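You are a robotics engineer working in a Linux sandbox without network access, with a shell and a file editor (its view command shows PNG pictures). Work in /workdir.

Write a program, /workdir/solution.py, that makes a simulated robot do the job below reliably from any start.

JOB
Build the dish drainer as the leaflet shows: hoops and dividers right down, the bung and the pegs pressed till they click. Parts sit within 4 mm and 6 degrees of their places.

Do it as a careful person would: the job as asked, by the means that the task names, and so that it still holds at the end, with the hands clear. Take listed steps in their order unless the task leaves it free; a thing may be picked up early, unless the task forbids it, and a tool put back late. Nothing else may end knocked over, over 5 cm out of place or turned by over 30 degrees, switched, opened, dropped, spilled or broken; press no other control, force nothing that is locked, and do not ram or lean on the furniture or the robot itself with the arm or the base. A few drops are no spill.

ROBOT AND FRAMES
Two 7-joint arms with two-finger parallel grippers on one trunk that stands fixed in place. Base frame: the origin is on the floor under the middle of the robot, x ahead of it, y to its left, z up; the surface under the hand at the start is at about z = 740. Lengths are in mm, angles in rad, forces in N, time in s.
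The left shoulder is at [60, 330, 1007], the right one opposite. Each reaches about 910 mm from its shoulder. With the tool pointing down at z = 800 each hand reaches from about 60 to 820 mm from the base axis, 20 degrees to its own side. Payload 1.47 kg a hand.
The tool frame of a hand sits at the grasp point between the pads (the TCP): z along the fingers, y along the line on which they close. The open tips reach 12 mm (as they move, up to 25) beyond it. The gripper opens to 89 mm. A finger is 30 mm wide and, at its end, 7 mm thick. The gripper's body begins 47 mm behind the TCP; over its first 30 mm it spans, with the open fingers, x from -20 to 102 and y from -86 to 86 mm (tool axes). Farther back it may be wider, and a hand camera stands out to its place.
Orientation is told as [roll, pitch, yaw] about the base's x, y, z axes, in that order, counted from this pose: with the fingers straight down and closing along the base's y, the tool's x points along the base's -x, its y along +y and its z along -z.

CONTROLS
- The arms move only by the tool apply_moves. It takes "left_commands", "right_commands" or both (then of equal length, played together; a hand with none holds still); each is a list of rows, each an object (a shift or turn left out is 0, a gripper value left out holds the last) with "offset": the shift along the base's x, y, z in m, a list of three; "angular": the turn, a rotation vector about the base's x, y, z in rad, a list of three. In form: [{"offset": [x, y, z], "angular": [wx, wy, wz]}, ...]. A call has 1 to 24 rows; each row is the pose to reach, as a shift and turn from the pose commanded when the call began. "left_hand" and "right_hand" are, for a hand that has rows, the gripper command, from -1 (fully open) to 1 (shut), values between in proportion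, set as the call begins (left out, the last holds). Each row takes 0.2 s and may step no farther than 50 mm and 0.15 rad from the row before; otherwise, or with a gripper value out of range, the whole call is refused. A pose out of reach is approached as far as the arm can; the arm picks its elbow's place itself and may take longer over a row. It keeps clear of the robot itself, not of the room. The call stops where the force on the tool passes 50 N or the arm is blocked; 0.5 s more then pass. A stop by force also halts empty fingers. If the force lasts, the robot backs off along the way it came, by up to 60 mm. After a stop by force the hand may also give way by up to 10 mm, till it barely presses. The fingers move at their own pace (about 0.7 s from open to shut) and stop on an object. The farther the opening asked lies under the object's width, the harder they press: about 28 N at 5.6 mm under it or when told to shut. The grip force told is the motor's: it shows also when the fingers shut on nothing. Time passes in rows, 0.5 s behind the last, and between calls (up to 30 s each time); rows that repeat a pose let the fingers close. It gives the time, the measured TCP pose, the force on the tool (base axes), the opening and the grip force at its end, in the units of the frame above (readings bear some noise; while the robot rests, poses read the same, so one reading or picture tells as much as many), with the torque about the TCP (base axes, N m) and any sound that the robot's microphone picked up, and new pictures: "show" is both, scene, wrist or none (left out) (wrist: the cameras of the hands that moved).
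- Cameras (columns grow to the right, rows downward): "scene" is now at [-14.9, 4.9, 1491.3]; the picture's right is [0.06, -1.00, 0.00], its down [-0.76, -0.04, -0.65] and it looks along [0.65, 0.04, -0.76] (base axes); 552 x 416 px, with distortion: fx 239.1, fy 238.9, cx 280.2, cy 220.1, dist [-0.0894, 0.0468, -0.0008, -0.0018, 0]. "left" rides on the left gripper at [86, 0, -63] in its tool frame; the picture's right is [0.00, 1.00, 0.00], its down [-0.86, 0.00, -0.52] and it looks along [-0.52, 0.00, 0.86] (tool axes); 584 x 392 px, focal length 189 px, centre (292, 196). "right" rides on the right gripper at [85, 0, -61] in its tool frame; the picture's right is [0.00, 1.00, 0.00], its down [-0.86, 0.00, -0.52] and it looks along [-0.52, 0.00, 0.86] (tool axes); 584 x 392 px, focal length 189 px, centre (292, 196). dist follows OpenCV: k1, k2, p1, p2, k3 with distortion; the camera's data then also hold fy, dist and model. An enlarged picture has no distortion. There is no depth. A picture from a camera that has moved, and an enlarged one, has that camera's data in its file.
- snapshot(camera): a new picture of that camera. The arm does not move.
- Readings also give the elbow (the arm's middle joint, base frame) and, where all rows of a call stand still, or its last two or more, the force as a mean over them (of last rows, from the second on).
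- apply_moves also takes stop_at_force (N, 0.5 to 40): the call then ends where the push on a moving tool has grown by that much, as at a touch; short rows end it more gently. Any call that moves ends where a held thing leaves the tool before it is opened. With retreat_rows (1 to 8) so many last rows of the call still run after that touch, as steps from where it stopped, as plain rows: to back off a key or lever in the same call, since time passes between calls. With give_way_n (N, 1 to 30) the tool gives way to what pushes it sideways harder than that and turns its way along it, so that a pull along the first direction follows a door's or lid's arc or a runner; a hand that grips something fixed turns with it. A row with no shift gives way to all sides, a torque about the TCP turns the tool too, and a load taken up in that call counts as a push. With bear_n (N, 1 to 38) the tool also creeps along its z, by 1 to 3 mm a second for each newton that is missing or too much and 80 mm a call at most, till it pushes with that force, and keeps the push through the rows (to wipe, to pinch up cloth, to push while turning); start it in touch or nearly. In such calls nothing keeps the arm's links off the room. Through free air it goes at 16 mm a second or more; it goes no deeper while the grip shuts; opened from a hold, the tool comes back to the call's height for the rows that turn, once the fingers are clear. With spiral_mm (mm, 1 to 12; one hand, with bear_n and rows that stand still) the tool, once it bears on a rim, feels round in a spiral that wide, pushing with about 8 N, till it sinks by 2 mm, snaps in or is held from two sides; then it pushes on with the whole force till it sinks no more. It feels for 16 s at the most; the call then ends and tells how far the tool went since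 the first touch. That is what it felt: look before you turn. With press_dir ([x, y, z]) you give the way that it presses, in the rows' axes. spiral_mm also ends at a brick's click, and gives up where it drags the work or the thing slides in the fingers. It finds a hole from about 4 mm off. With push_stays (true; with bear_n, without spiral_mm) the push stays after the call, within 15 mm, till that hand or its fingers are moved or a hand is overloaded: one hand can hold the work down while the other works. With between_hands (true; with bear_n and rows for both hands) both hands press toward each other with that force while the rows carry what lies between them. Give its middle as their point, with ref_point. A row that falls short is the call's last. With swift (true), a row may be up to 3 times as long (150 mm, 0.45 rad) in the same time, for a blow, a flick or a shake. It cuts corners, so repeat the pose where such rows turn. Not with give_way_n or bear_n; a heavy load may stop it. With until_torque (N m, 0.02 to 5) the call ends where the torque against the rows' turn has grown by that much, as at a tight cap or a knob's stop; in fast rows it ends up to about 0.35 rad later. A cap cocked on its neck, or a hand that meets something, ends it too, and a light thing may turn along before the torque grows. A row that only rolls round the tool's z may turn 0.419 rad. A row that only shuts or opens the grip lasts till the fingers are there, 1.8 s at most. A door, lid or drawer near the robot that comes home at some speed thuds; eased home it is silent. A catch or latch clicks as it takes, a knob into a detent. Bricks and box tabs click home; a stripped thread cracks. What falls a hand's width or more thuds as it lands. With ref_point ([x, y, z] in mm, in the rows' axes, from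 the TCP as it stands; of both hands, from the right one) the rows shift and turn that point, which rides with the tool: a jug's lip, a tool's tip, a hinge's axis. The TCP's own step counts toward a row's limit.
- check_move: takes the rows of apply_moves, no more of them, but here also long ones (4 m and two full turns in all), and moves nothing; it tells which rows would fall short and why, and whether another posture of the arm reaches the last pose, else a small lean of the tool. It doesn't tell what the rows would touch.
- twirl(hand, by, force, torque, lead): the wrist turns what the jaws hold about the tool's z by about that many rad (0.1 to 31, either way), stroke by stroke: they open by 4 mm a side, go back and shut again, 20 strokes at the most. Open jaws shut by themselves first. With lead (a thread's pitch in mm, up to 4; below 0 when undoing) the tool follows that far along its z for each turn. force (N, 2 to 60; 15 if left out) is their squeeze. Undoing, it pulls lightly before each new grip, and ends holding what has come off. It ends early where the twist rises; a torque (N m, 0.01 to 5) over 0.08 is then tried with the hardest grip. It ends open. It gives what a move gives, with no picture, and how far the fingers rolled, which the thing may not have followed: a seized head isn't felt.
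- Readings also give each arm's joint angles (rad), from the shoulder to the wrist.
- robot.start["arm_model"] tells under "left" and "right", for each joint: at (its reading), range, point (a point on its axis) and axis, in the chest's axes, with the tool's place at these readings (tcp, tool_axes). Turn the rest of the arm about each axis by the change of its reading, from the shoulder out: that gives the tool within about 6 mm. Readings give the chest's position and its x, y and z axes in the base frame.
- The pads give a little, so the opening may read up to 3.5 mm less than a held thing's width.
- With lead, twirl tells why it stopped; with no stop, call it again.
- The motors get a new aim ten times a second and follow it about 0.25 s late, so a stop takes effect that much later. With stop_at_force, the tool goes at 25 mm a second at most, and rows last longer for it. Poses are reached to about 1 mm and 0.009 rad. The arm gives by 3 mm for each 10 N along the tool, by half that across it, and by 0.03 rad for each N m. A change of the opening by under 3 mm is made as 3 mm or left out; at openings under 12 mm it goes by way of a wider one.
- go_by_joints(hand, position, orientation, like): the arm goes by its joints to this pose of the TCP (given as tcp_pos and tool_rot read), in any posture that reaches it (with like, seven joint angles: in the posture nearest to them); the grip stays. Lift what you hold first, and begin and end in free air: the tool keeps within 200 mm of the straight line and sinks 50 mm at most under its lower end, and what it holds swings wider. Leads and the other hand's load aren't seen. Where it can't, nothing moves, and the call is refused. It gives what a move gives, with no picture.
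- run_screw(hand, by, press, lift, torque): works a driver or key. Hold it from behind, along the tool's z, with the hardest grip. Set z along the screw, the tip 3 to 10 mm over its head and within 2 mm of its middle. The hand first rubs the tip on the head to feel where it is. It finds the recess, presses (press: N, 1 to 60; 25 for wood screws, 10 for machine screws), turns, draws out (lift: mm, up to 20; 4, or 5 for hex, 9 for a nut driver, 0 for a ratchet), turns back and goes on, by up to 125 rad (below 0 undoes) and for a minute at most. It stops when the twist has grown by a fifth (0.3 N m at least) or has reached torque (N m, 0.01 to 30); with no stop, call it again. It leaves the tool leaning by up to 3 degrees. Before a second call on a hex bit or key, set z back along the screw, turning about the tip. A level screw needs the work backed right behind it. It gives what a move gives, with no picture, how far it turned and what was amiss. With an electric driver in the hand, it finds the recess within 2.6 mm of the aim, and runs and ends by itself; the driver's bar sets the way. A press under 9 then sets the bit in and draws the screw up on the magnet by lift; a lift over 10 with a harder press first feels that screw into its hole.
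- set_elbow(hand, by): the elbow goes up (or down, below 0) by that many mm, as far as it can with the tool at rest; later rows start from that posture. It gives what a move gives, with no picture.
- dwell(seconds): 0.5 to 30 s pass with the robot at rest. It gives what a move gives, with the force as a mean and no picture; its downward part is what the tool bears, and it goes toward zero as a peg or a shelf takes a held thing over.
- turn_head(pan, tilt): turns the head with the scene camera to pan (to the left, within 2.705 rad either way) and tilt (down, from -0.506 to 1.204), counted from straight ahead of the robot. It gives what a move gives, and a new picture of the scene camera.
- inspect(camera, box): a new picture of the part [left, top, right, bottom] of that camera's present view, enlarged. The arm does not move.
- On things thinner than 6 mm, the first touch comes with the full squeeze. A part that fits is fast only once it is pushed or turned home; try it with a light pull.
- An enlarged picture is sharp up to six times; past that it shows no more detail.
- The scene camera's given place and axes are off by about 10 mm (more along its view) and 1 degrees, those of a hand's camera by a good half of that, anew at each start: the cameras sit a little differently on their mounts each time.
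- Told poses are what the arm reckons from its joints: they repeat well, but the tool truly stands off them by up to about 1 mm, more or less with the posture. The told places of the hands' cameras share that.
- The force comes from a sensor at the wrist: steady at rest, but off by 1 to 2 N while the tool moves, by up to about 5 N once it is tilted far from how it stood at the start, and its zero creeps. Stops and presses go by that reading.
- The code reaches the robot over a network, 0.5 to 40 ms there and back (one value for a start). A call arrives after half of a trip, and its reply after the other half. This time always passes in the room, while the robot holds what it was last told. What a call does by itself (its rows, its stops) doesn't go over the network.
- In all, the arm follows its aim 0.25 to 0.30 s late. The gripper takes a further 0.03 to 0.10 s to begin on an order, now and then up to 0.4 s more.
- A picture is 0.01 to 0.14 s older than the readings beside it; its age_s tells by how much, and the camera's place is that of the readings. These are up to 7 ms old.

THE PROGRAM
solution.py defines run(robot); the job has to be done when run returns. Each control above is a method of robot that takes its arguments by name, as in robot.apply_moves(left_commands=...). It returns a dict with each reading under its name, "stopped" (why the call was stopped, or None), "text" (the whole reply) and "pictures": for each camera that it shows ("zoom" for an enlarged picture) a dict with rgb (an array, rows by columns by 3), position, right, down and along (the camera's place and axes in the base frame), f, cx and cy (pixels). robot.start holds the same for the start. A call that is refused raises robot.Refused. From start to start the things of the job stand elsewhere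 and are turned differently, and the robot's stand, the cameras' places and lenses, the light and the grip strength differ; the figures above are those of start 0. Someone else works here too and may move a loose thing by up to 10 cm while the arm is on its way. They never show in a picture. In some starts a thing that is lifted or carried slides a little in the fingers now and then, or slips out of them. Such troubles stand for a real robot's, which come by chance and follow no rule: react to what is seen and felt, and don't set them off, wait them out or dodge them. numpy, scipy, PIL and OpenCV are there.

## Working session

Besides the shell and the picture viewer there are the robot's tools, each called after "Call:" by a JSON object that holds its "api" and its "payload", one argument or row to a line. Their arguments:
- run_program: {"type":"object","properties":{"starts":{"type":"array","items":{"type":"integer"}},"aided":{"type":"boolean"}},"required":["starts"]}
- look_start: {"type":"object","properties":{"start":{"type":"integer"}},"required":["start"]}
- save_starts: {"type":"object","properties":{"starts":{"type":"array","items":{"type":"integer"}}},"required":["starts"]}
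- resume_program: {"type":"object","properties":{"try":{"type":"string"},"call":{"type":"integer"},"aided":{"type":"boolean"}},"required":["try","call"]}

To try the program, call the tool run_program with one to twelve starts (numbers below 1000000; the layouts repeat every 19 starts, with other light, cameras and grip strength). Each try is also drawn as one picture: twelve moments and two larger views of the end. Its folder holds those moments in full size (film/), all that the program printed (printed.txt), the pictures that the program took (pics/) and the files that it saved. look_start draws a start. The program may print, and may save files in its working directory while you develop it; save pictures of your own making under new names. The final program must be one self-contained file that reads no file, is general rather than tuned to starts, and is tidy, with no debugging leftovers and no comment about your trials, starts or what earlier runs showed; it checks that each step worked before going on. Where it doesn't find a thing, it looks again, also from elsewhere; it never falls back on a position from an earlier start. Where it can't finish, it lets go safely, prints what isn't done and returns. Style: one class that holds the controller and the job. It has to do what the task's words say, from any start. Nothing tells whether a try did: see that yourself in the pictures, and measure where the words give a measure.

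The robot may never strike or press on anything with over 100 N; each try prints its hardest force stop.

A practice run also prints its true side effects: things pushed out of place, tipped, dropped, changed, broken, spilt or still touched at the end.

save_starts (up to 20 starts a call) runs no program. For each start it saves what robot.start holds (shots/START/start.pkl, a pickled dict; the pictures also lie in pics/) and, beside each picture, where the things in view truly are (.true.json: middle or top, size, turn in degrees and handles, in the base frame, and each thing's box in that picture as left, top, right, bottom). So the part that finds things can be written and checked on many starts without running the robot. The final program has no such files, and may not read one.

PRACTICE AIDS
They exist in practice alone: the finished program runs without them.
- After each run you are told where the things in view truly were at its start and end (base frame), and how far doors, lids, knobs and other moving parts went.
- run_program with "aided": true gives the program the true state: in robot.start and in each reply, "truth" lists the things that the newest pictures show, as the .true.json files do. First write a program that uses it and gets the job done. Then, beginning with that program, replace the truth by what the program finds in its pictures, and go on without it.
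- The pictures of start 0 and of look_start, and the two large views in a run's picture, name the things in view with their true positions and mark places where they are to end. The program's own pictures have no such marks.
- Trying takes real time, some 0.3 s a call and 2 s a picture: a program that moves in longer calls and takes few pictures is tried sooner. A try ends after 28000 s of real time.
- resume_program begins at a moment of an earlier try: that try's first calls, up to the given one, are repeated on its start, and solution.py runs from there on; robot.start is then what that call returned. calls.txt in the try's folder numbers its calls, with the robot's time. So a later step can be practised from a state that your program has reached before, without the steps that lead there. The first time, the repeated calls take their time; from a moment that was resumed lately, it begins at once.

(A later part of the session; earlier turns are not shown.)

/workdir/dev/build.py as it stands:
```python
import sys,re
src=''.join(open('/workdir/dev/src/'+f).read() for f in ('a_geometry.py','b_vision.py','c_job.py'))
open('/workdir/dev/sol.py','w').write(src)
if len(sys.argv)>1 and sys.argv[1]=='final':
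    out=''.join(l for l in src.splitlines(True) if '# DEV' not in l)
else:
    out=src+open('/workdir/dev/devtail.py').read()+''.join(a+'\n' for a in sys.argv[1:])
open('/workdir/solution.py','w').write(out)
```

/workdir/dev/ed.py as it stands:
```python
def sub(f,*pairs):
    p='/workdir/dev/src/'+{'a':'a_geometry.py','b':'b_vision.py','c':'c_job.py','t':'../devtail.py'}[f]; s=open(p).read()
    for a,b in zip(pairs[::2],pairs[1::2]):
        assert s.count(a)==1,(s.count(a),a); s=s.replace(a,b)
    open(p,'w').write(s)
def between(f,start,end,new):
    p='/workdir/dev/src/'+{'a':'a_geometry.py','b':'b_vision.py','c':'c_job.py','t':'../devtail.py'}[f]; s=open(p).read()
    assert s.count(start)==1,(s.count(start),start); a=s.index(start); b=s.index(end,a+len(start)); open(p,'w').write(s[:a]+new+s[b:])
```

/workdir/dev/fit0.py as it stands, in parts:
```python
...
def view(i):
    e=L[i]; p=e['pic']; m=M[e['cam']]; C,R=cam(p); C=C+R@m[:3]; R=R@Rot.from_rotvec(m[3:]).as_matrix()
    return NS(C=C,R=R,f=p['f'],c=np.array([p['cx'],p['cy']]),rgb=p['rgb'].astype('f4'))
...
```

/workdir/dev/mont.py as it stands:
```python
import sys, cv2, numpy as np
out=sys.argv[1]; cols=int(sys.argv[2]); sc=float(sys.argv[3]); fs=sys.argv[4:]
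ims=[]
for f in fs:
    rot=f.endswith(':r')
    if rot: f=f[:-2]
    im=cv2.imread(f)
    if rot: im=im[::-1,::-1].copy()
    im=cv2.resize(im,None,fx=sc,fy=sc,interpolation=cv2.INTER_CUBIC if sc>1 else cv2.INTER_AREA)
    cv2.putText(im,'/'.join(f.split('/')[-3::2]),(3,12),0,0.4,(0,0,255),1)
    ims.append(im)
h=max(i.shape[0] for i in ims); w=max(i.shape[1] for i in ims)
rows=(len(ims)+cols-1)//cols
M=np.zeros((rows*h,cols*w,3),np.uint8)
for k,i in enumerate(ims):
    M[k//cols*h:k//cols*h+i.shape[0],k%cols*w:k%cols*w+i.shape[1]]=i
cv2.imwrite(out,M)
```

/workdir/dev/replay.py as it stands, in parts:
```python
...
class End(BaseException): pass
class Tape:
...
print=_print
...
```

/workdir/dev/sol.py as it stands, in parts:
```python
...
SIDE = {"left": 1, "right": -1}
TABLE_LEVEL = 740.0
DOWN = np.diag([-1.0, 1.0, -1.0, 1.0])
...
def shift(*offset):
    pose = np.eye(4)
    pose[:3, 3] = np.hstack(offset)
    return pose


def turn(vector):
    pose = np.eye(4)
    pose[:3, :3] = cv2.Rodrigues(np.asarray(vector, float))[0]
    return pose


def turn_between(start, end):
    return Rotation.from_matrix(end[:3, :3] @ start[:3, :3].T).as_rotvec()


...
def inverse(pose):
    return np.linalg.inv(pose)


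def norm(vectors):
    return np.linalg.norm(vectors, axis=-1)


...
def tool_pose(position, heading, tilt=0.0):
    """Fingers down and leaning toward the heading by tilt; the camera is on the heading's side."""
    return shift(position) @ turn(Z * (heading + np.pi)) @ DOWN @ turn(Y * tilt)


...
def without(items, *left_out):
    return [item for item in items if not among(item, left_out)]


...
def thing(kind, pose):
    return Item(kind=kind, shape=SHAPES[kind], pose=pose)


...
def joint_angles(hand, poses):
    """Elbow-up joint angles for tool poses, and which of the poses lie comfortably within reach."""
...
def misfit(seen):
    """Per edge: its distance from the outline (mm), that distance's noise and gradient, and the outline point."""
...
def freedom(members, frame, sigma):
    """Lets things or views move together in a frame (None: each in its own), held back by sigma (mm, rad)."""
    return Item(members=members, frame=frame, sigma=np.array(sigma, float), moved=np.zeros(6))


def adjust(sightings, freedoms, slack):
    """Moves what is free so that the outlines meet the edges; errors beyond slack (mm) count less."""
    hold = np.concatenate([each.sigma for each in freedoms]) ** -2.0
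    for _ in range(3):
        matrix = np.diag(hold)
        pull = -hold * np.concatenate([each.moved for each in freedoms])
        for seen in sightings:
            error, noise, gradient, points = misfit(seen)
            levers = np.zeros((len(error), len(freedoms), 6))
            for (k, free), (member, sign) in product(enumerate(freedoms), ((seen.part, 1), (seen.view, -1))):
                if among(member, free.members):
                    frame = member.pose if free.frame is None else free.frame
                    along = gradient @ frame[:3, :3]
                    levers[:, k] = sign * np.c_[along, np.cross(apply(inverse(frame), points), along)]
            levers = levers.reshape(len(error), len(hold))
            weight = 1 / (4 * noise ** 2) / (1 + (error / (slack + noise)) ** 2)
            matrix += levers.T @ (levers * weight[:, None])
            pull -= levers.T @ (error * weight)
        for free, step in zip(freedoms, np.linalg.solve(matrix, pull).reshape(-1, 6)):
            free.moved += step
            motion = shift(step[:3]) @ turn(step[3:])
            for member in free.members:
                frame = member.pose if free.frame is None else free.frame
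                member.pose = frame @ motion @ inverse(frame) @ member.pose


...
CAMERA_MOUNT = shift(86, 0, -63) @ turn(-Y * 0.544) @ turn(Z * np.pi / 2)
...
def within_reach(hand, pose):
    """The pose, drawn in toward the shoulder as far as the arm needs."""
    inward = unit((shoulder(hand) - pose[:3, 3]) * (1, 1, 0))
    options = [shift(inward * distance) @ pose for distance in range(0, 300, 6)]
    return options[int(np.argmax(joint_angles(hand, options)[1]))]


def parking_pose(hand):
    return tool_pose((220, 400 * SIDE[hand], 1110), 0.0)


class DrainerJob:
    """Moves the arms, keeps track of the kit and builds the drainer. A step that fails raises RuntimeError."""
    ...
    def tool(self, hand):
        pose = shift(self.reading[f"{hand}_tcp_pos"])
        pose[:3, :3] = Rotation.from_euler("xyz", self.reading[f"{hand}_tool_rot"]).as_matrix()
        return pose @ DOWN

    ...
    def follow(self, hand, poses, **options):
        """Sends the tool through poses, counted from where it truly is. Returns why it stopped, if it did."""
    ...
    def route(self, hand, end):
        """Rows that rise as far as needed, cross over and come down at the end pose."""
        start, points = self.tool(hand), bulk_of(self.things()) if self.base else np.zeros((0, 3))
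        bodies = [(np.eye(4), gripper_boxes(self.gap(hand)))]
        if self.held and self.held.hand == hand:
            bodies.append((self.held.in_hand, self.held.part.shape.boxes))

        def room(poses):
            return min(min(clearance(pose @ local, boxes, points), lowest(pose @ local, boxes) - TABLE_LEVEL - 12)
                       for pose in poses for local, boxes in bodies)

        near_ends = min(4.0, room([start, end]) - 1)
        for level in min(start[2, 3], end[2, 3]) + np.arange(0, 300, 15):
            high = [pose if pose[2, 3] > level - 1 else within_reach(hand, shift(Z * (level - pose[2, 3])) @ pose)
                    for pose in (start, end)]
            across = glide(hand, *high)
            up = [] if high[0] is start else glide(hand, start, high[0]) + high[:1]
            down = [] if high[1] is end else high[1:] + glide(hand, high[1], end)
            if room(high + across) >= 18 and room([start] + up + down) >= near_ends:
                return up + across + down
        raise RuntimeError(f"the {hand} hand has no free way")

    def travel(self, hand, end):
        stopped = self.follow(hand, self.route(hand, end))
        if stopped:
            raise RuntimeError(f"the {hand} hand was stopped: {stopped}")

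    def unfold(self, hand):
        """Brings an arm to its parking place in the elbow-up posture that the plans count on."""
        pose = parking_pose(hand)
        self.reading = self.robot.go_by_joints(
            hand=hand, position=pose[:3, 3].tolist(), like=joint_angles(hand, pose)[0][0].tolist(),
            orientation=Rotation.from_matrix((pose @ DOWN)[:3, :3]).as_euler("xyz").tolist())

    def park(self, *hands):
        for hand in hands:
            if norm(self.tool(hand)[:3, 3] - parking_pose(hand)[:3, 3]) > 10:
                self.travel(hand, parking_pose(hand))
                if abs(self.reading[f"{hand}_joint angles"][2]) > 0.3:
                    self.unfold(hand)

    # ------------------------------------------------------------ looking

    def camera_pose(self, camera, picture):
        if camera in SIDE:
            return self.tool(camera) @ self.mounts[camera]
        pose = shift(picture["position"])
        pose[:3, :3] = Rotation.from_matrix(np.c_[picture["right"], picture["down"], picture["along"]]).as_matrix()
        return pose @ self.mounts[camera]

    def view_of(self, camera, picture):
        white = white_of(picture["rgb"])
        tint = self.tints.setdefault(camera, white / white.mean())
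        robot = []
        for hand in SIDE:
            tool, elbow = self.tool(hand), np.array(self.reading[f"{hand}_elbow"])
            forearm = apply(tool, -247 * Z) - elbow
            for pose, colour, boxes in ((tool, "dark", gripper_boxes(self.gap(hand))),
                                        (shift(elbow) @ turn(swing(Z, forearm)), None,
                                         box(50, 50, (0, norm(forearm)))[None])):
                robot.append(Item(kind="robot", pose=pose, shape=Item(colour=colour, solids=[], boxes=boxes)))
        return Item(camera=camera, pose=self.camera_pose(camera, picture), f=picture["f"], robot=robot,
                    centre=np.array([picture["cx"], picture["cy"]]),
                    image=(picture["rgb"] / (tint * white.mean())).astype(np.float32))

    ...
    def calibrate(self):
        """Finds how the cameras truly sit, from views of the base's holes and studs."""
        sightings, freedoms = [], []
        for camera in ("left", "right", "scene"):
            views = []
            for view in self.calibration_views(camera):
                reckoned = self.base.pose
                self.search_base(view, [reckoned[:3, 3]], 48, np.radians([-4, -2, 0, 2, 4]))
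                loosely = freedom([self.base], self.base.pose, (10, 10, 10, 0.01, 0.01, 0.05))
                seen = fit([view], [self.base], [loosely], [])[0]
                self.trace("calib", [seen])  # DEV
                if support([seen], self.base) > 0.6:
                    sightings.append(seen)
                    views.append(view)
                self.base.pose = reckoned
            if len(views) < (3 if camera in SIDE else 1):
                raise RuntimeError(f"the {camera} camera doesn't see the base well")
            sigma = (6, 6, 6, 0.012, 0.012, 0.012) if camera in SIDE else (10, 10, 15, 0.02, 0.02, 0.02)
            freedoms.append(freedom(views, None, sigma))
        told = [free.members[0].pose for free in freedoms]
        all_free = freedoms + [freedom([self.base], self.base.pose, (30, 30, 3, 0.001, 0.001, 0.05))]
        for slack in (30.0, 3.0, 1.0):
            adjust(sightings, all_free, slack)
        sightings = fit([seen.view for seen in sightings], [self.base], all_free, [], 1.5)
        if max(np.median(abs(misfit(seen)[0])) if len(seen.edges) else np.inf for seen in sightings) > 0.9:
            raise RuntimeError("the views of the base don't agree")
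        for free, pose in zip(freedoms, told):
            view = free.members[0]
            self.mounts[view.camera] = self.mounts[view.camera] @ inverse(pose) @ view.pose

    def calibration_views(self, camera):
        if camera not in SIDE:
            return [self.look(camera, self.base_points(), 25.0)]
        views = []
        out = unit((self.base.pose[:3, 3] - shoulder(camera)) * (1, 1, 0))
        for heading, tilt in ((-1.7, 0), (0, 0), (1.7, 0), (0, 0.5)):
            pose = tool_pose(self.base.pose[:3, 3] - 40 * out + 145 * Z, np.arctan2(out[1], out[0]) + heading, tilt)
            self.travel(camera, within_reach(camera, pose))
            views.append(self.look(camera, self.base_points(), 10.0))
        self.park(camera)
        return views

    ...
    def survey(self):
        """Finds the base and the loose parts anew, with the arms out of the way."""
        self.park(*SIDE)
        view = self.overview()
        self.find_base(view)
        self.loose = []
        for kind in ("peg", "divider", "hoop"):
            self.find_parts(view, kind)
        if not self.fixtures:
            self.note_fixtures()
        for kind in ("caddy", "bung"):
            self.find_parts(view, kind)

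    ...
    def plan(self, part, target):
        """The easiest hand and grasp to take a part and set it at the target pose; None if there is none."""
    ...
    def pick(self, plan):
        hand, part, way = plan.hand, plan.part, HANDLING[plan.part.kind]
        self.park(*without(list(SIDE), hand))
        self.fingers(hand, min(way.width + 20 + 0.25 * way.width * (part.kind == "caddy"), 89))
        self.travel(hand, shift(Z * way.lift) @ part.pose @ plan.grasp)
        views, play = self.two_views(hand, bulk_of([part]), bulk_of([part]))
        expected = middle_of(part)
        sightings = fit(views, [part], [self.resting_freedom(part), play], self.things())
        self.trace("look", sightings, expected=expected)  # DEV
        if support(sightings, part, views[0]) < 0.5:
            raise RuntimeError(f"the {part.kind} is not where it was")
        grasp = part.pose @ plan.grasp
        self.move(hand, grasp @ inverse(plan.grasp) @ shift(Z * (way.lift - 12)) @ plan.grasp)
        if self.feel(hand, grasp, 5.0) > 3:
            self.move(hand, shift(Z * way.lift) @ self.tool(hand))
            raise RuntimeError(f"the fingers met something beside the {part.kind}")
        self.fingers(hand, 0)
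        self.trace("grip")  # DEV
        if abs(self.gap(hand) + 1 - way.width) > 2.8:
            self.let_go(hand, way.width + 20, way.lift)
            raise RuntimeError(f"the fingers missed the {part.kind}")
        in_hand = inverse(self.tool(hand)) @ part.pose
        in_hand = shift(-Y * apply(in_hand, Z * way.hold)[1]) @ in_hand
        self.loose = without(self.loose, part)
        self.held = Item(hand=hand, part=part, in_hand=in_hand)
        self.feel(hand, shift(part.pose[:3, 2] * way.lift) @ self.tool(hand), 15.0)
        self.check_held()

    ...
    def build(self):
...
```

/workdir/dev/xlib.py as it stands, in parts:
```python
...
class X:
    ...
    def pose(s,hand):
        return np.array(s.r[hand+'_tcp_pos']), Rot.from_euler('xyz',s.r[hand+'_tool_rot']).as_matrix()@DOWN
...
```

Call:
{"api": "run_program", "payload": {
  "starts": [23]
}}

```text
start 23: the program ran to its end; ended at 53 s after 25 calls; force stops 0; side effects: none; picture: runs/012_start23/film.png
truly, at the start (base frame, mm): drainer base middle [577.0, 16.0, 769.0], turned -91.0 degrees; plate hoop middle [659.0, 220.0, 802.0], turned -91.0 degrees; plate hoop middle [659.0, 263.0, 802.0], turned -91.0 degrees; plate hoop middle [660.0, 306.0, 802.0], turned -91.0 degrees; plate hoop middle [660.0, 349.0, 802.0], turned -91.0 degrees; plate hoop middle [661.0, 392.0, 802.0], turned -91.0 degrees; flatware caddy middle [714.0, -330.0, 792.0], turned 95.0 degrees; caddy divider middle [504.0, 247.0, 800.0], turned -91.0 degrees; caddy divider middle [505.0, 327.0, 800.0], turned -91.0 degrees; glass peg middle [485.0, -183.0, 803.0], turned -91.0 degrees; glass peg middle [484.0, -241.0, 803.0], turned -91.0 degrees; glass peg middle [484.0, -299.0, 803.0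], turned -91.0 degrees; glass peg middle [483.0, -357.0, 803.0], turned -91.0 degrees; drain bung middle [584.0, -394.0, 767.0], turned 77.0 degrees; beige kit board middle [587.0, 16.0, 758.0], turned -91.0 degrees
truly, at the end (base frame, mm): drainer base middle [577.0, 16.0, 769.0], turned -91.0 degrees; plate hoop middle [659.0, 220.0, 802.0], turned -91.0 degrees; plate hoop middle [659.0, 263.0, 802.0], turned -91.0 degrees; plate hoop middle [660.0, 306.0, 802.0], turned -91.0 degrees; plate hoop middle [660.0, 349.0, 802.0], turned -91.0 degrees; plate hoop middle [661.0, 392.0, 802.0], turned -91.0 degrees; flatware caddy middle [714.0, -330.0, 792.0], turned 95.0 degrees; caddy divider middle [504.0, 247.0, 800.0], turned -91.0 degrees; caddy divider middle [505.0, 327.0, 800.0], turned -91.0 degrees; glass peg middle [485.0, -183.0, 803.0], turned -91.0 degrees; glass peg middle [484.0, -241.0, 803.0], turned -91.0 degrees; glass peg middle [484.0, -299.0, 803.0], turned -91.0 degrees; glass peg middle [483.0, -357.0, 803.0], turned -91.0 degrees; drain bung middle [584.0, -394.0, 767.0], turned 77.0 degrees
Traceback (most recent call last):
  File "solution.py", line 1197, in run
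    DrainerJob(tap).build()
    ~~~~~~~~~~~~~~~~~~~~~^^
  File "solution.py", line 1114, in build
    self.calibrate()
    ~~~~~~~~~~~~~~^^
  File "solution.py", line 832, in calibrate
    raise RuntimeError("the views of the base don't agree")
RuntimeError: the views of the base don't agree

calls 25 real 50 cpu 2
```

```bash
cd /workdir; cat > dev/t_cal.py <<'E'
from replay import *
np.set_printoptions(precision=2)
import builtins
F=fit
def fit2(views,parts,freedoms,others,reach=8.):
    s=F(views,parts,freedoms,others,reach)
    if len(views)>5:
        for q in s:
            e=misfit(q)[0]; p=thing('base',q.part.pose.copy()); f=freedom([p],p.pose,(9,9,9,.02,.02,.02)); r=F([q.view],[p],[f],[],4)
            print(q.view.camera,round(q.view.f),'med',np.median(abs(e)).round(2),'alone',np.median(abs(misfit(r[0])[0])).round(2),'bias',np.median(misfit(r[0])[0]).round(2),f.moved[:3],np.degrees(f.moved[3:]))
        for f in freedoms: print(f.moved[:3],np.degrees(f.moved[3:]))
        raise End()
    return s
import replay; replay.fit=fit2
for run in sys.argv[1:]:
    t=Tape(run); t.verbose=0
    last=None
    for name,k,r in t.log[:25]:
        if name=='inspect' and k['camera'] in SIDE and '-' not in run:
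            job=DrainerJob(Item(start=dict(last,pictures={}))); p=r['pictures']['zoom']; T=job.camera_pose('scene',p); d=inverse(job.tool(k['camera'])@CAMERA_MOUNT)@T
            if run==sys.argv[1]: print(k['camera'],d[:3,3],np.degrees(turn_between(np.eye(4),d)),p['age_s'],np.array(last[k['camera']+'_joint angles']))
        elif name!='inspect': last=r
    try: DrainerJob(t).build()
    except End: pass
E
python3 dev/t_cal.py 011 012
```

```text
left [-0.04  0.66 -0.74] [0.   0.05 0.03] 0.057 [ 0.2   0.41  0.39  1.68 -0.17  1.09 -1.58]
left [-0.31  0.07 -1.01] [ 0.   -0.04 -0.07] 0.053 [ 0.4   0.38  0.15  1.69 -0.07  1.08  0.04]
left [ 0.58  0.08 -1.19] [0.02 0.01 0.05] 0.05 [ 0.6   0.38 -0.08  1.69  0.03  1.08  1.68]
left [-0.12 -0.31 -0.84] [ 0.01 -0.09 -0.04] 0.044 [ 0.39  0.14  0.14  2.23 -0.04  0.28  0.02]
right [ 0.01 -0.61  0.48] [-0.03 -0.09 -0.08] 0.05 [-1.79 -0.73  2.08  1.53  0.66  1.27  1.31]
right [ 0.31 -0.33  0.24] [ 0.09 -0.06  0.03] 0.023 [-1.97 -0.59  2.38  1.55  0.43  1.18 -0.26]
right [-0.01 -0.77  0.24] [ 0.03  0.05 -0.  ] 0.053 [-2.15 -0.51  2.63  1.55  0.26  1.15 -1.86]
right [-0.09  0.35  0.1 ] [0.11 0.01 0.03] 0.047 [-1.73 -0.31  2.31  2.11  0.56  0.36 -0.4 ]
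left 270 med 0.47 alone 0.23 bias -0.23 [-0.24  1.1  -0.95] [0.1  0.44 0.22]
left 302 med 0.35 alone 0.26 bias -0.26 [ 0.26  0.48 -0.2 ] [-0.05 -0.13  0.16]
left 272 med 0.44 alone 0.24 bias -0.24 [0.54 0.4  0.05] [ 0.26 -0.08  0.25]
left 288 med 0.24 alone 0.24 bias -0.24 [-0.12  0.29 -0.15] [-0.03  0.04  0.07]
right 272 med 0.52 alone 0.09 bias 0.04 [ 0.06 -0.91  0.19] [ 0.02 -0.08 -0.15]
right 298 med 0.12 alone 0.1 bias -0.08 [-0.02 -0.21 -0.12] [-0.03  0.01 -0.09]
right 271 med 0.4 alone 0.09 bias -0.02 [-0.68 -0.28 -0.05] [-0.11 -0.1  -0.16]
right 282 med 0.9 alone 0.06 bias 0.0 [-0.69 -1.07 -0.06] [-0.27  0.31  0.04]
scene 1536 med 0.23 alone 0.23 bias -0.23 [-0.    0.01 -0.01] [-0.01  0.    0.  ]
[-0.05  2.09  4.55] [0.57 0.38 1.1 ]
[ -0.67  -0.23 -11.58] [-0.24 -0.38  0.29]
[ -0.27   7.18 -14.69] [-0.08  0.41  0.87]
[  6.4  -11.9    0.96] [ 0.02  0.04 -0.97]
left 270 med 0.39 alone 0.21 bias -0.21 [-0.07  0.92 -0.82] [0.08 0.41 0.18]
left 302 med 0.33 alone 0.27 bias -0.27 [ 0.22  0.45 -0.12] [-0.05 -0.11  0.19]
left 273 med 0.39 alone 0.24 bias -0.24 [0.48 0.32 0.15] [ 0.12 -0.1   0.15]
left 289 med 0.24 alone 0.24 bias -0.24 [-0.02  0.35  0.06] [-0.11  0.01  0.06]
right 272 med 1.1 alone 0.09 bias 0.03 [-0.27 -1.73 -0.24] [-0.04 -0.25 -0.03]
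right 298 med 0.16 alone 0.09 bias -0.07 [-0.05 -0.3  -0.2 ] [ 0.16 -0.01 -0.15]
right 270 med 0.66 alone 0.08 bias -0.03 [-1.01 -0.23 -0.44] [-0.1   0.11 -0.08]
right 282 med 0.52 alone 0.06 bias -0.01 [-0.34 -0.79 -0.39] [ 0.08  0.15 -0.03]
scene 1536 med 0.23 alone 0.23 bias -0.23 [ 0.   -0.01  0.01] [-0.01 -0.   -0.  ]
[-0.18  1.76  4.73] [0.55 0.45 0.96]
[ -1.31   0.25 -10.73] [-0.05 -0.06  0.17]
[  1.58   8.09 -14.28] [-0.03  0.29  0.7 ]
[  6.4  -11.62   0.58] [ 0.07  0.02 -0.77]
```

```bash
cd /workdir/dev; python3 - <<'E'
from ed import *
sub('b','''            matrix += levers.T @ (levers * weight[:, None])
            pull -= levers.T @ (error * weight)
''','''            # Blur makes a whole outline look a little too wide or too narrow; that share is left out.
            swell, firmness = weight @ levers, weight.sum() + 1 / 0.25 ** 2
            matrix += levers.T @ (levers * weight[:, None]) - np.outer(swell, swell) / firmness
            pull -= levers.T @ (error * weight) - swell * (weight @ error) / firmness
''')
between('c','    def travel(self','    # ------------------------------------------------------------ looking','''    def travel(self, hand, end):
        start = self.tool(hand)
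        if norm(end[:3, 3] - start[:3, 3]) > 3 or norm(turn_between(start, end)) > 0.03:
            stopped = self.follow(hand, self.route(hand, end) + [end, end])
            if stopped:
                raise RuntimeError(f"the {hand} hand was stopped: {stopped}")

    def parked(self, hand):
        return norm(self.tool(hand)[:3, 3] - parking_pose(hand)[:3, 3]) < 10

    def swing_over(self, hand, end):
        """Takes an empty hand high over a pose by its joints, into the elbow-up posture that the plans count on."""
        self.travel(hand, aloft(hand, self.tool(hand)))
        pose = aloft(hand, end)
        try:
            self.reading = self.robot.go_by_joints(
                hand=hand, position=pose[:3, 3].tolist(), like=joint_angles(hand, pose)[0][0].tolist(),
                orientation=Rotation.from_matrix((pose @ DOWN)[:3, :3]).as_euler("xyz").tolist())
        except self.robot.Refused:
            self.travel(hand, pose)

    def approach(self, hand, end):
        """Brings an empty hand to a pose over the kit, with the other one out of the way."""
        self.park(*(other for other in SIDE if other != hand))
        if self.parked(hand) or abs(self.reading[f"{hand}_joint angles"][2]) > 1.0:
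            self.swing_over(hand, end)
        self.travel(hand, end)

    def park(self, *hands):
        for hand in hands:
            if self.parked(hand):
                continue
            if self.held and self.held.hand == hand:
                attitude = shift(-self.tool(hand)[:3, 3]) @ self.tool(hand)
                self.travel(hand, shift(parking_pose(hand)[:3, 3]) @ attitude)
            else:
                self.swing_over(hand, parking_pose(hand))

''')
sub('c','''def parking_pose(hand):
    return tool_pose((220, 400 * SIDE[hand], 1110), 0.0)
''','''def raised(hand, pose, level):
    return pose if pose[2, 3] > level - 1 else within_reach(hand, shift(Z * (level - pose[2, 3])) @ pose)


def aloft(hand, pose):
    return raised(hand, pose, TABLE_LEVEL + 250)


def parking_pose(hand):
    return tool_pose((220, 385 * SIDE[hand], 1110), 0.0)
''','''            high = [pose if pose[2, 3] > level - 1 else within_reach(hand, shift(Z * (level - pose[2, 3])) @ pose)
                    for pose in (start, end)]
''','''            high = [raised(hand, pose, level) for pose in (start, end)]
''','self.travel(camera, within_reach(camera, pose))','self.approach(camera, within_reach(camera, pose))',
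'''        self.park(*without(list(SIDE), hand))
''','','self.travel(hand, shift(Z * way.lift) @ part.pose @ plan.grasp)','self.approach(hand, shift(Z * way.lift) @ part.pose @ plan.grasp)',
'''        for hand in SIDE:
            self.unfold(hand)
''','''        self.park(*SIDE)
''')
between('c','        told = [free.members','    def calibration_views','''        plays = [freedom([seen.view], None, (0.5, 0.5, 0.5, 0.002, 0.002, 0.002)) for seen in sightings]
        all_free = freedoms + plays + [freedom([self.base], self.base.pose, (30, 30, 3, 0.001, 0.001, 0.05))]
        for slack in (30.0, 3.0, 1.0):
            adjust(sightings, all_free, slack)
        print("plays", [round(float(norm(free.moved[:3])), 1) for free in plays])  # DEV
        if max(norm(free.moved[:3]) for free in plays) > 3.0:
            raise RuntimeError("the views of the base don't agree")
        for free in freedoms:
            camera = free.members[0].camera
            self.mounts[camera] = self.mounts[camera] @ shift(free.moved[:3]) @ turn(free.moved[3:])

''')
E
cd ..; python3 dev/build.py
```

```text
(no output)
```

Call:
{"api": "run_program", "payload": {
  "starts": [23]
}}

```text
start 23: the program ran to its end; ended at 162 s after 129 calls; force stops 0; side effects: wj dr hoop2 is still touched; picture: runs/013_start23/film.png
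truly, at the start (base frame, mm): drainer base middle [577.0, 16.0, 769.0], turned -91.0 degrees; plate hoop middle [659.0, 220.0, 802.0], turned -91.0 degrees; plate hoop middle [659.0, 263.0, 802.0], turned -91.0 degrees; plate hoop middle [660.0, 306.0, 802.0], turned -91.0 degrees; plate hoop middle [660.0, 349.0, 802.0], turned -91.0 degrees; plate hoop middle [661.0, 392.0, 802.0], turned -91.0 degrees; flatware caddy middle [714.0, -330.0, 792.0], turned 95.0 degrees; caddy divider middle [504.0, 247.0, 800.0], turned -91.0 degrees; caddy divider middle [505.0, 327.0, 800.0], turned -91.0 degrees; glass peg middle [485.0, -183.0, 803.0], turned -91.0 degrees; glass peg middle [484.0, -241.0, 803.0], turned -91.0 degrees; glass peg middle [484.0, -299.0, 803.0], turned -91.0 degrees; glass peg middle [483.0, -357.0, 803.0], turned -91.0 degrees; drain bung middle [584.0, -394.0, 767.0], turned 77.0 degrees; beige kit board middle [587.0, 16.0, 758.0], turned -91.0 degrees
truly, at the end (base frame, mm): drainer base middle [576.0, 15.0, 769.0], turned -91.0 degrees; plate hoop middle [618.0, -3.0, 808.0], turned -91.0 degrees; plate hoop middle [619.0, 31.0, 808.0], turned -91.0 degrees; plate hoop middle [620.0, 65.0, 844.0], turned -91.0 degrees; plate hoop middle [660.0, 349.0, 802.0], turned -91.0 degrees; plate hoop middle [661.0, 392.0, 802.0], turned -91.0 degrees; flatware caddy middle [714.0, -330.0, 792.0], turned 95.0 degrees; caddy divider middle [504.0, 247.0, 800.0], turned -91.0 degrees; caddy divider middle [505.0, 327.0, 800.0], turned -91.0 degrees; glass peg middle [485.0, -183.0, 803.0], turned -91.0 degrees; glass peg middle [484.0, -241.0, 803.0], turned -91.0 degrees; glass peg middle [484.0, -299.0, 803.0], turned -91.0 degrees; glass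 peg middle [483.0, -357.0, 803.0], turned -91.0 degrees; drain bung middle [504.0, -106.0, 779.0], turned 84.0 degrees; beige kit board middle [587.0, 16.0, 758.0], turned -91.0 degrees; dish drainer leaflet middle [882.0, -4.0, 873.0], turned -91.0 degrees
plays [0.6, 0.3, 0.6, 0.2, 0.5, 0.4, 0.6, 0.5, 0.0]
Traceback (most recent call last):
  File "solution.py", line 1223, in run
    DrainerJob(tap).build()
    ~~~~~~~~~~~~~~~~~~~~~^^
  File "solution.py", line 1145, in build
    self.mount(kind)
    ~~~~~~~~~~^^^^^^
  File "solution.py", line 1133, in mount
    self.insert(seat)
    ~~~~~~~~~~~^^^^^^
  File "solution.py", line 1107, in insert
    raise RuntimeError(f"the {part.kind} doesn't go into its place")
RuntimeError: the hoop doesn't go into its place

calls 129 real 217 cpu 8
```

```bash
cd /workdir; grep -v "cand\|calib" runs/013_start23/trace.txt | cut -c1-220 | head -60; ls runs/013_start23/*.jpg | xargs -n1 basename | tr '\n' ' '
```

```text
plays [0.6, 0.3, 0.6, 0.2, 0.5, 0.4, 0.6, 0.5, 0.0]
31 t53 survey base [576.8  16.6 774.9] -90.5 left [0.  2.7 4.1] [0.7 0.4 0.7] right [ -2.1  -0.4 -10.9] [-0.3  0.1 -0.2] scene [  4.3   7.2 -15.4] [-0.1  0.1  0.5]
31 t53 plan bung right tilt 0 cost 15 q4 [2.0, 2.12] q7 [-1.5 -1.1]
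36 t61 look r:bun 50/50 s:bun 46/47 at [ 584.8 -393.   767.4] d [ 0.5  0.4 -0.6] lean [-0.   0.1]
39 t65 grip p [ 585.  -392.7  792.5] F [0.1 0.  0.4] gap 15.6 g 27.8 
44 t72 aim r:bun 20/20 r:bas 39/40 s:bun 14/14 s:bas 291/291 [ 0.4 -0.   0.5][0.5 0.1 0. ] [-0.7 -0.1 -0.1][ 0.  0. -0.] [-0.7  0.1 -0.1]
45 t73 line miss [-0.1  0.3 15.4] [0.2 0.2 0. ]
46 t74 down h 5.3 p [ 505.5 -103.5  809.8] F [ 1.2  1.  -4.1] gap 16.0 g 27.7 
47 t77 press p [ 505.1 -103.5  803.9] F [-4.1 -1.6 23.4] gap 16.0 g 27.3 snap
48 t78 unload p [ 503.9 -103.7  803.8] F [1.2 0.5 3.5] gap 16.0 g 28.0 
52 t80 check r:bun 30/30 r:bas 0/0 s:bun 30/30 s:bas 269/269 miss [ 0.2 -0.1 -0.3] [-0.1 -0.1 -0. ]
52 t80 plan hoop left tilt 0 cost 11 q4 [1.57, 1.32] q7 [0.2 0.5]
59 t92 look l:hoo 133/154 s:hoo 149/149 at [659.2 220.8 801.6] d [ 0.9 -0.  -0.2] lean [-0.3  0. ]
62 t96 grip p [658.9 220.6 857.9] F [0.1 0.2 0.5] gap 12.0 g 27.9 
67 t102 aim l:hoo 90/120 l:bas 276/279 s:hoo 104/104 s:bas 281/281 [ 0.1  0.6 -0.4][ 1.3  0.1 -0.2] [ 0.6 -0.1  0.3][-0. -0. -0.] [ 0.6 -0.2 -0.1]
68 t103 line miss [ 0.6 -0.2 21.6] [-0.   0.   0.1]
69 t104 line miss [-0.7 -0.1 21.4] [-0.   0.   0.1]
70 t105 line miss [ 0.4  1.  21.4] [-0.   0.   0.1]
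72 t107 down h 15.5 p [618.3  -3.3 880.3] F [-0.4  0.3  0.5] gap 11.6 g 28.0 
75 t108 aim l:hoo 90/122 l:bas 265/266 s:hoo 111/111 s:bas 278/281 [0.  1.4 0.1][-1.6 -0.2 -0.1] [-0.2  0.3 -0. ][ 0. -0. -0.] [ 0.4 -0.3  0. ]
76 t109 line miss [ 0.2  0.  21. ] [-0.2 -0.1  0.1]
77 t111 down h -0.4 p [619.5  -3.  864.3] F [-1.8  1.1  3.7] gap 11.6 g 27.5 
81 t113 check l:hoo 142/155 l:bas 220/222 s:hoo 148/149 s:bas 260/260 miss [-0.3  0.4 -2. ] [-1.   0.1 -0.1]
81 t113 plan hoop left tilt 0 cost 21 q4 [1.6, 1.42] q7 [0.1 0.5]
85 t118 look l:hoo 133/152 s:hoo 143/147 at [659.5 263.8 801.6] d [ 0.9  0.1 -0.2] lean [-0.2 -0.1]
88 t121 grip p [659.6 263.8 856.9] F [0.2 0.4 0.3] gap 11.6 g 27.8 
93 t127 aim l:hoo 93/121 l:bas 210/214 s:hoo 102/102 s:bas 248/248 [ 0.1  1.2 -0.2][-0.1  0.4 -0.2] [0.  0.5 0.1][-0. -0. -0.] [ 0.1 -0.4  0.1]
94 t128 line miss [-0.5  0.3 20.8] [ 0.2  0.2 -0.4]
95 t129 line miss [-0.3  0.1 21. ] [ 0.2  0.2 -0.4]
96 t131 down h -0.3 p [620.   31.5 863.2] F [-0.3  0.3  0.7] gap 11.6 g 27.6 
100 t133 check l:hoo 142/155 l:bas 202/206 s:hoo 133/140 s:bas 219/219 miss [-0.1  0.6 -2.3] [-1.2  0.2 -0.3]
100 t133 plan hoop left tilt 0 cost 21 q4 [1.62, 1.51] q7 [0.  0.4]
104 t137 look l:hoo 137/155 s:hoo 141/146 at [659.9 306.9 801.6] d [ 0.9  0.1 -0.2] lean [-0.5 -0.2]
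107 t141 grip p [659.  306.3 856.6] F [0.4 0.3 0.2] gap 11.6 g 27.8 
112 t147 aim l:hoo 92/121 l:bas 150/157 s:hoo 105/105 s:bas 208/209 [ 0.1  1.  -0.2][0.3 0.1 0.1] [ 0.1  0.7 -0.1][0. 0. 0.] [ 0.2 -0.4  0.1]
113 t148 line miss [ 0.1  0.2 22.3] [ 0.3 -0.1 -0.1]
114 t149 down h 14.0 p [619.9  65.3 877.2] F [0.3 0.3 0.1] gap 11.6 g 28.1 
117 t151 aim l:hoo 93/122 l:bas 151/154 s:hoo 106/106 s:bas 207/213 [ 0.   0.2 -0.1][-0.  0. -0.] [ 0.1 -0.   0.2][-0.  0. -0.] [ 0.3 -0.5 -0. ]
118 t152 line miss [-1.  -0.9 20.9] [-0.2  0.5 -0.1]
119 t152 line miss [ 0.3  0.2 20.7] [-0.2  0.5 -0.1]
120 t153 line miss [ 0.2  0.1 20.6] [-0.2  0.5 -0.1]
121 t155 down h 13.8 p [619.1  65.9 877.2] F [ 0.3  0.3 -0.2] gap 11.6 g 27.7 
124 t156 aim l:hoo 89/121 l:bas 146/151 s:hoo 106/106 s:bas 207/213 [-0.  -0.2  0.1][ 0.1 -0.2  0.1] [ 0.  -0.1  0. ][ 0. -0. -0.] [ 0.3 -0.4  0. ]
125 t157 line miss [ 0.8 -0.9 21.1] [-0.2 -0.3 -0.2]
126 t158 line miss [-0.5  1.2 20.3] [-0.1 -0.3 -0.2]
127 t159 line miss [-0.1 -0.3 20.3] [-0.1 -0.3 -0. ]
128 t160 down h 14.2 p [619.6  64.8 877.6] F [0.2 0.2 0. ] gap 11.6 g 27.9 
Traceback (most recent call last):
  File "solution.py", line 1223, in run
    DrainerJob(tap).build()
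    ~~~~~~~~~~~~~~~~~~~~~^^
  File "solution.py", line 1145, in build
    self.mount(kind)
    ~~~~~~~~~~^^^^^^
  File "solution.py", line 1133, in mount
    self.insert(seat)
    ~~~~~~~~~~~^^^^^^
  File "solution.py", line 1107, in insert
    raise RuntimeError(f"the {part.kind} doesn't go into its place")
RuntimeError: the hoop doesn't go into its place
v016_calib.jpg v027_calib.jpg v028_calib.jpg v036_look.jpg v044_aim.jpg v052_check.jpg v059_look.jpg v067_aim.jpg v075_aim.jpg v081_check.jpg v085_look.jpg v093_aim.jpg v100_check.jpg v104_look.jpg v112_aim.jpg v117_aim.jpg v124_aim.jpg 
```

```bash
cd /workdir; python3 dev/mont.py /tmp/m.png 1 1.3 runs/013_start23/v117_aim.jpg runs/013_start23/v100_check.jpg
```

```text
(no output)
```

View /tmp/m.png

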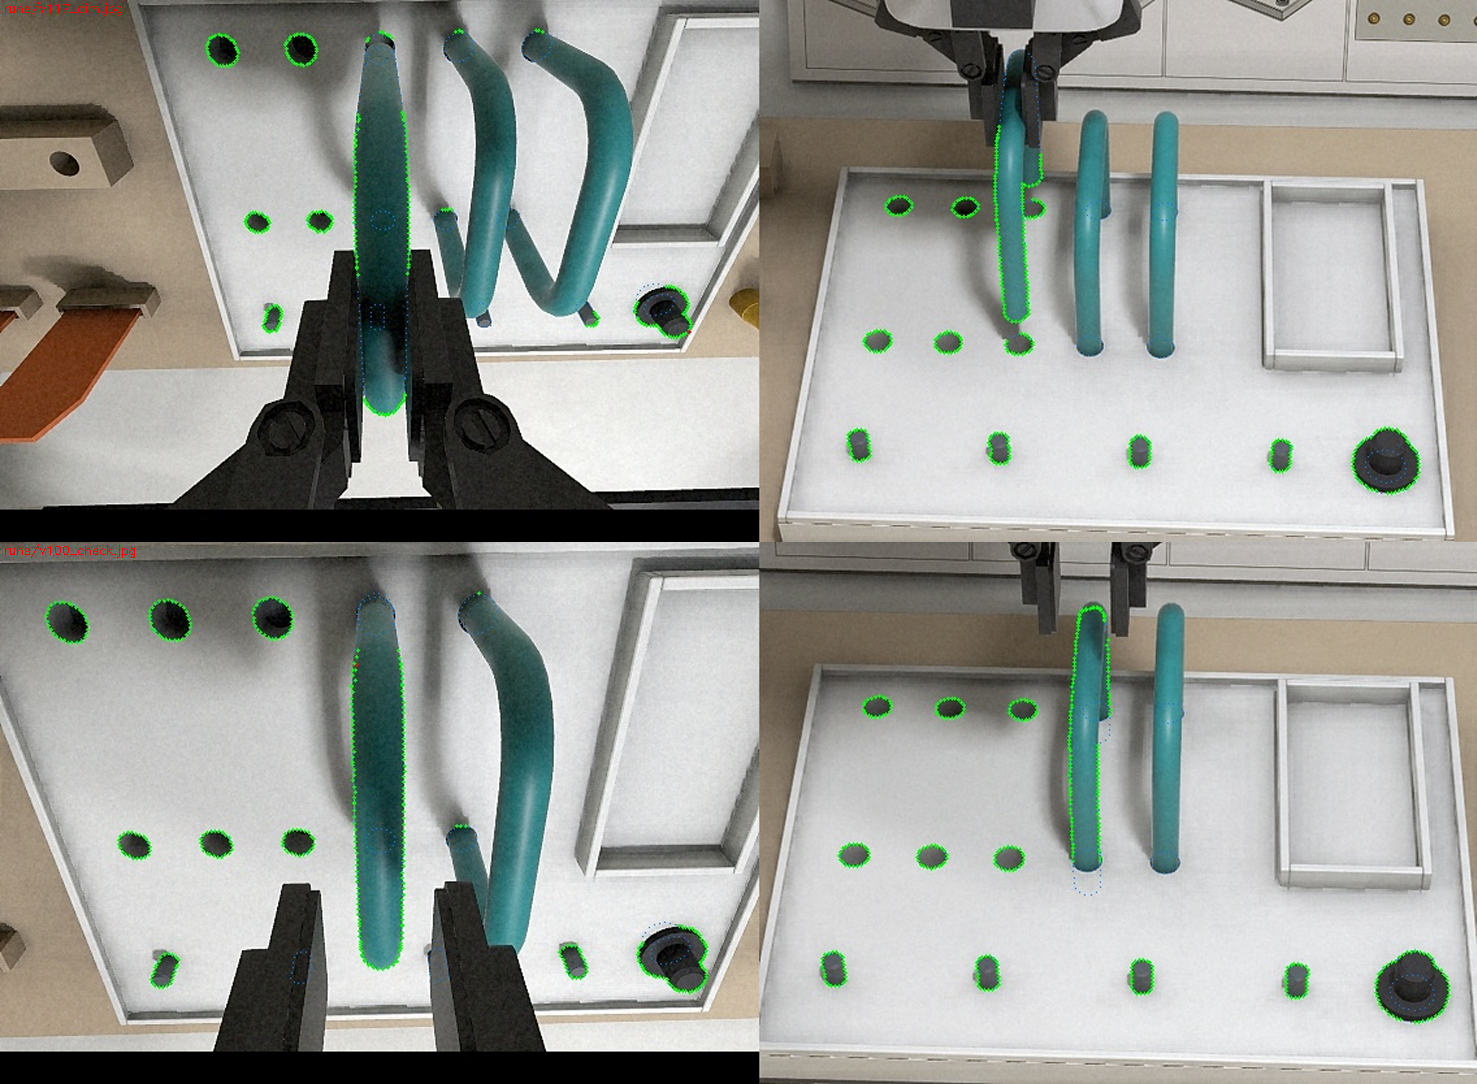

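```bash
cd /workdir; cat > dev/t_moves.py <<'E'
from replay import *
np.set_printoptions(precision=1)
t=Tape(sys.argv[1]); a,b=int(sys.argv[2]),int(sys.argv[3]); last=t.log[0][2]
def tool(r,h): return DrainerJob(Item(start=dict(r,pictures={}))).tool(h)
for n,(name,k,r) in enumerate(t.log[1:],1):
    if name in('inspect','snapshot'):
        if a<=n<=b and k['camera'] in SIDE:
            job=DrainerJob(Item(start=dict(last,pictures={}))); T=job.camera_pose('scene',r['pictures']['zoom']); d=inverse(job.tool(k['camera'])@CAMERA_MOUNT)@T; print(n,'   cam',d[:3,3],1000*turn_between(np.eye(4),d))
        continue
    if a<=n<=b and name=='apply_moves':
        h='left' if 'left_commands' in k else 'right'; row=k[h+'_commands'][-1]; A,B=tool(last,h),tool(r,h); o=np.array(row['offset'])*1000; w=np.array(row.get('angular',[0,0,0]))
        print(n,len(k[h+'_commands']),'cmd',o,'err',B[:3,3]-A[:3,3]-o,1000*turn_between(turn(w)@A,B),'F',np.array(r[h+'_wrist_force']),{x[:6]:y for x,y in k.items() if 'commands' not in x and x!='press_dir'},'S' if r['stopped'] else '')
    last=r
E
python3 dev/t_moves.py 013 101 128
```

```text
101 1 cmd [0. 0. 0.] err [ 0.1 -0.4  1. ] [0. 0. 0.] F [0.3 0.2 0.3] {'left_h': 0.2853932584269663} 
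102 11 cmd [ 38.5 274.8  -6.2] err [ 0.2 -0.  -0.1] [-3.5  1.3 -0.1] F [0.3 0.1 0.3] {} 
103    cam [ 0.3  0.2 -1.1] [ 0.9 -2.1 -1.1]
105 1 cmd [ -0.1  -0.3 -12.2] err [-0.2 -0.3  0.1] [ 5.9 -3.1  1.3] F [0.1 0.3 0.1] {} 
106 6 cmd [  0.4   0.4 -28.1] err [-0.4 -0.3 -0.4] [-2.1 -1.1  1.2] F [0.2 0.4 0.1] {'stop_a': 5.0} 
107 1 cmd [0. 0. 0.] err [0.  0.  0.1] [0. 0. 0.] F [0.4 0.3 0.2] {'left_h': 1.0} 
108 8 cmd [-0.4 -0.2 40. ] err [1.  0.1 0.2] [0. 0. 0.] F [ 0.2  0.3 -0.1] {'stop_a': 15.0} 
110 14 cmd [ -41.6 -240.5    2.2] err [-1.   0.4 -0.8] [ 3.4 -0.8  5.2] F [0.4 0.1 0.1] {} 
111    cam [ 0.3  0.  -1.4] [ 0.3 -1.   0.6]
113 1 cmd [  2.5  -0.7 -14. ] err [ 0.3 -0.   1.3] [ 1.8  4.9 -1.6] F [ 0.4 -0.1 -0.1] {} 
114 5 cmd [  0.    0.  -24.8] err [ 0.1 -0.1 16.5] [0. 2. 0.] F [0.3 0.3 0.1] {'stop_a': 5.0} S
115 5 cmd [ 0.  0. 22.] err [0.  0.  0.6] [-0. -2. -0.] F [ 0.4  0.5 -0.2] {'stop_a': 15.0} 
116    cam [ 0.1 -0.1 -1.1] [-0.1 -1.1  0.6]
118 1 cmd [ -0.2   0.  -15.4] err [ 0.4 -0.1 -0.1] [-8.2 -4.2 -2.1] F [0.4 0.1 0.1] {} 
119 1 cmd [-0.9  1.  -0. ] err [-0.2  0.3 -0.2] [-0. -0. -0.] F [0.5 0.1 0.1] {} 
120 1 cmd [ 0.2 -0.3  0. ] err [-0.1  0.2 -0.1] [-0. -0. -0.] F [ 0.6  0.1 -0.1] {} 
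121 5 cmd [  0.    0.  -23.1] err [ 0.  -0.5 16.3] [0. 0. 0.] F [ 0.3  0.3 -0.2] {'stop_a': 5.0} S
122 5 cmd [ 0.   0.  22.2] err [0.1 0.1 0.3] [0. 0. 0.] F [ 0.4  0.3 -0.1] {'stop_a': 15.0} 
123    cam [-0.1 -0.1 -1. ] [ 0.7 -0.9  0.1]
125 1 cmd [  0.2  -0.6 -15.3] err [0.5 0.2 0.1] [ 5.  -3.4 -2.7] F [0.5 0.3 0.1] {} 
126 1 cmd [-0.9 -0.8  0. ] err [-1.  -0.4 -0.8] [0. 2. 0.] F [0.8 0.3 0.1] {} 
127 1 cmd [1.2 0.4 0. ] err [ 0.3 -0.1 -0. ] [-0. -0.  2.] F [0.5 0.3 0.1] {} 
128 5 cmd [  0.    0.  -22.8] err [ 0.1  0.1 16.7] [0. 1. 0.] F [0.2 0.2 0. ] {'stop_a': 5.0} S
```

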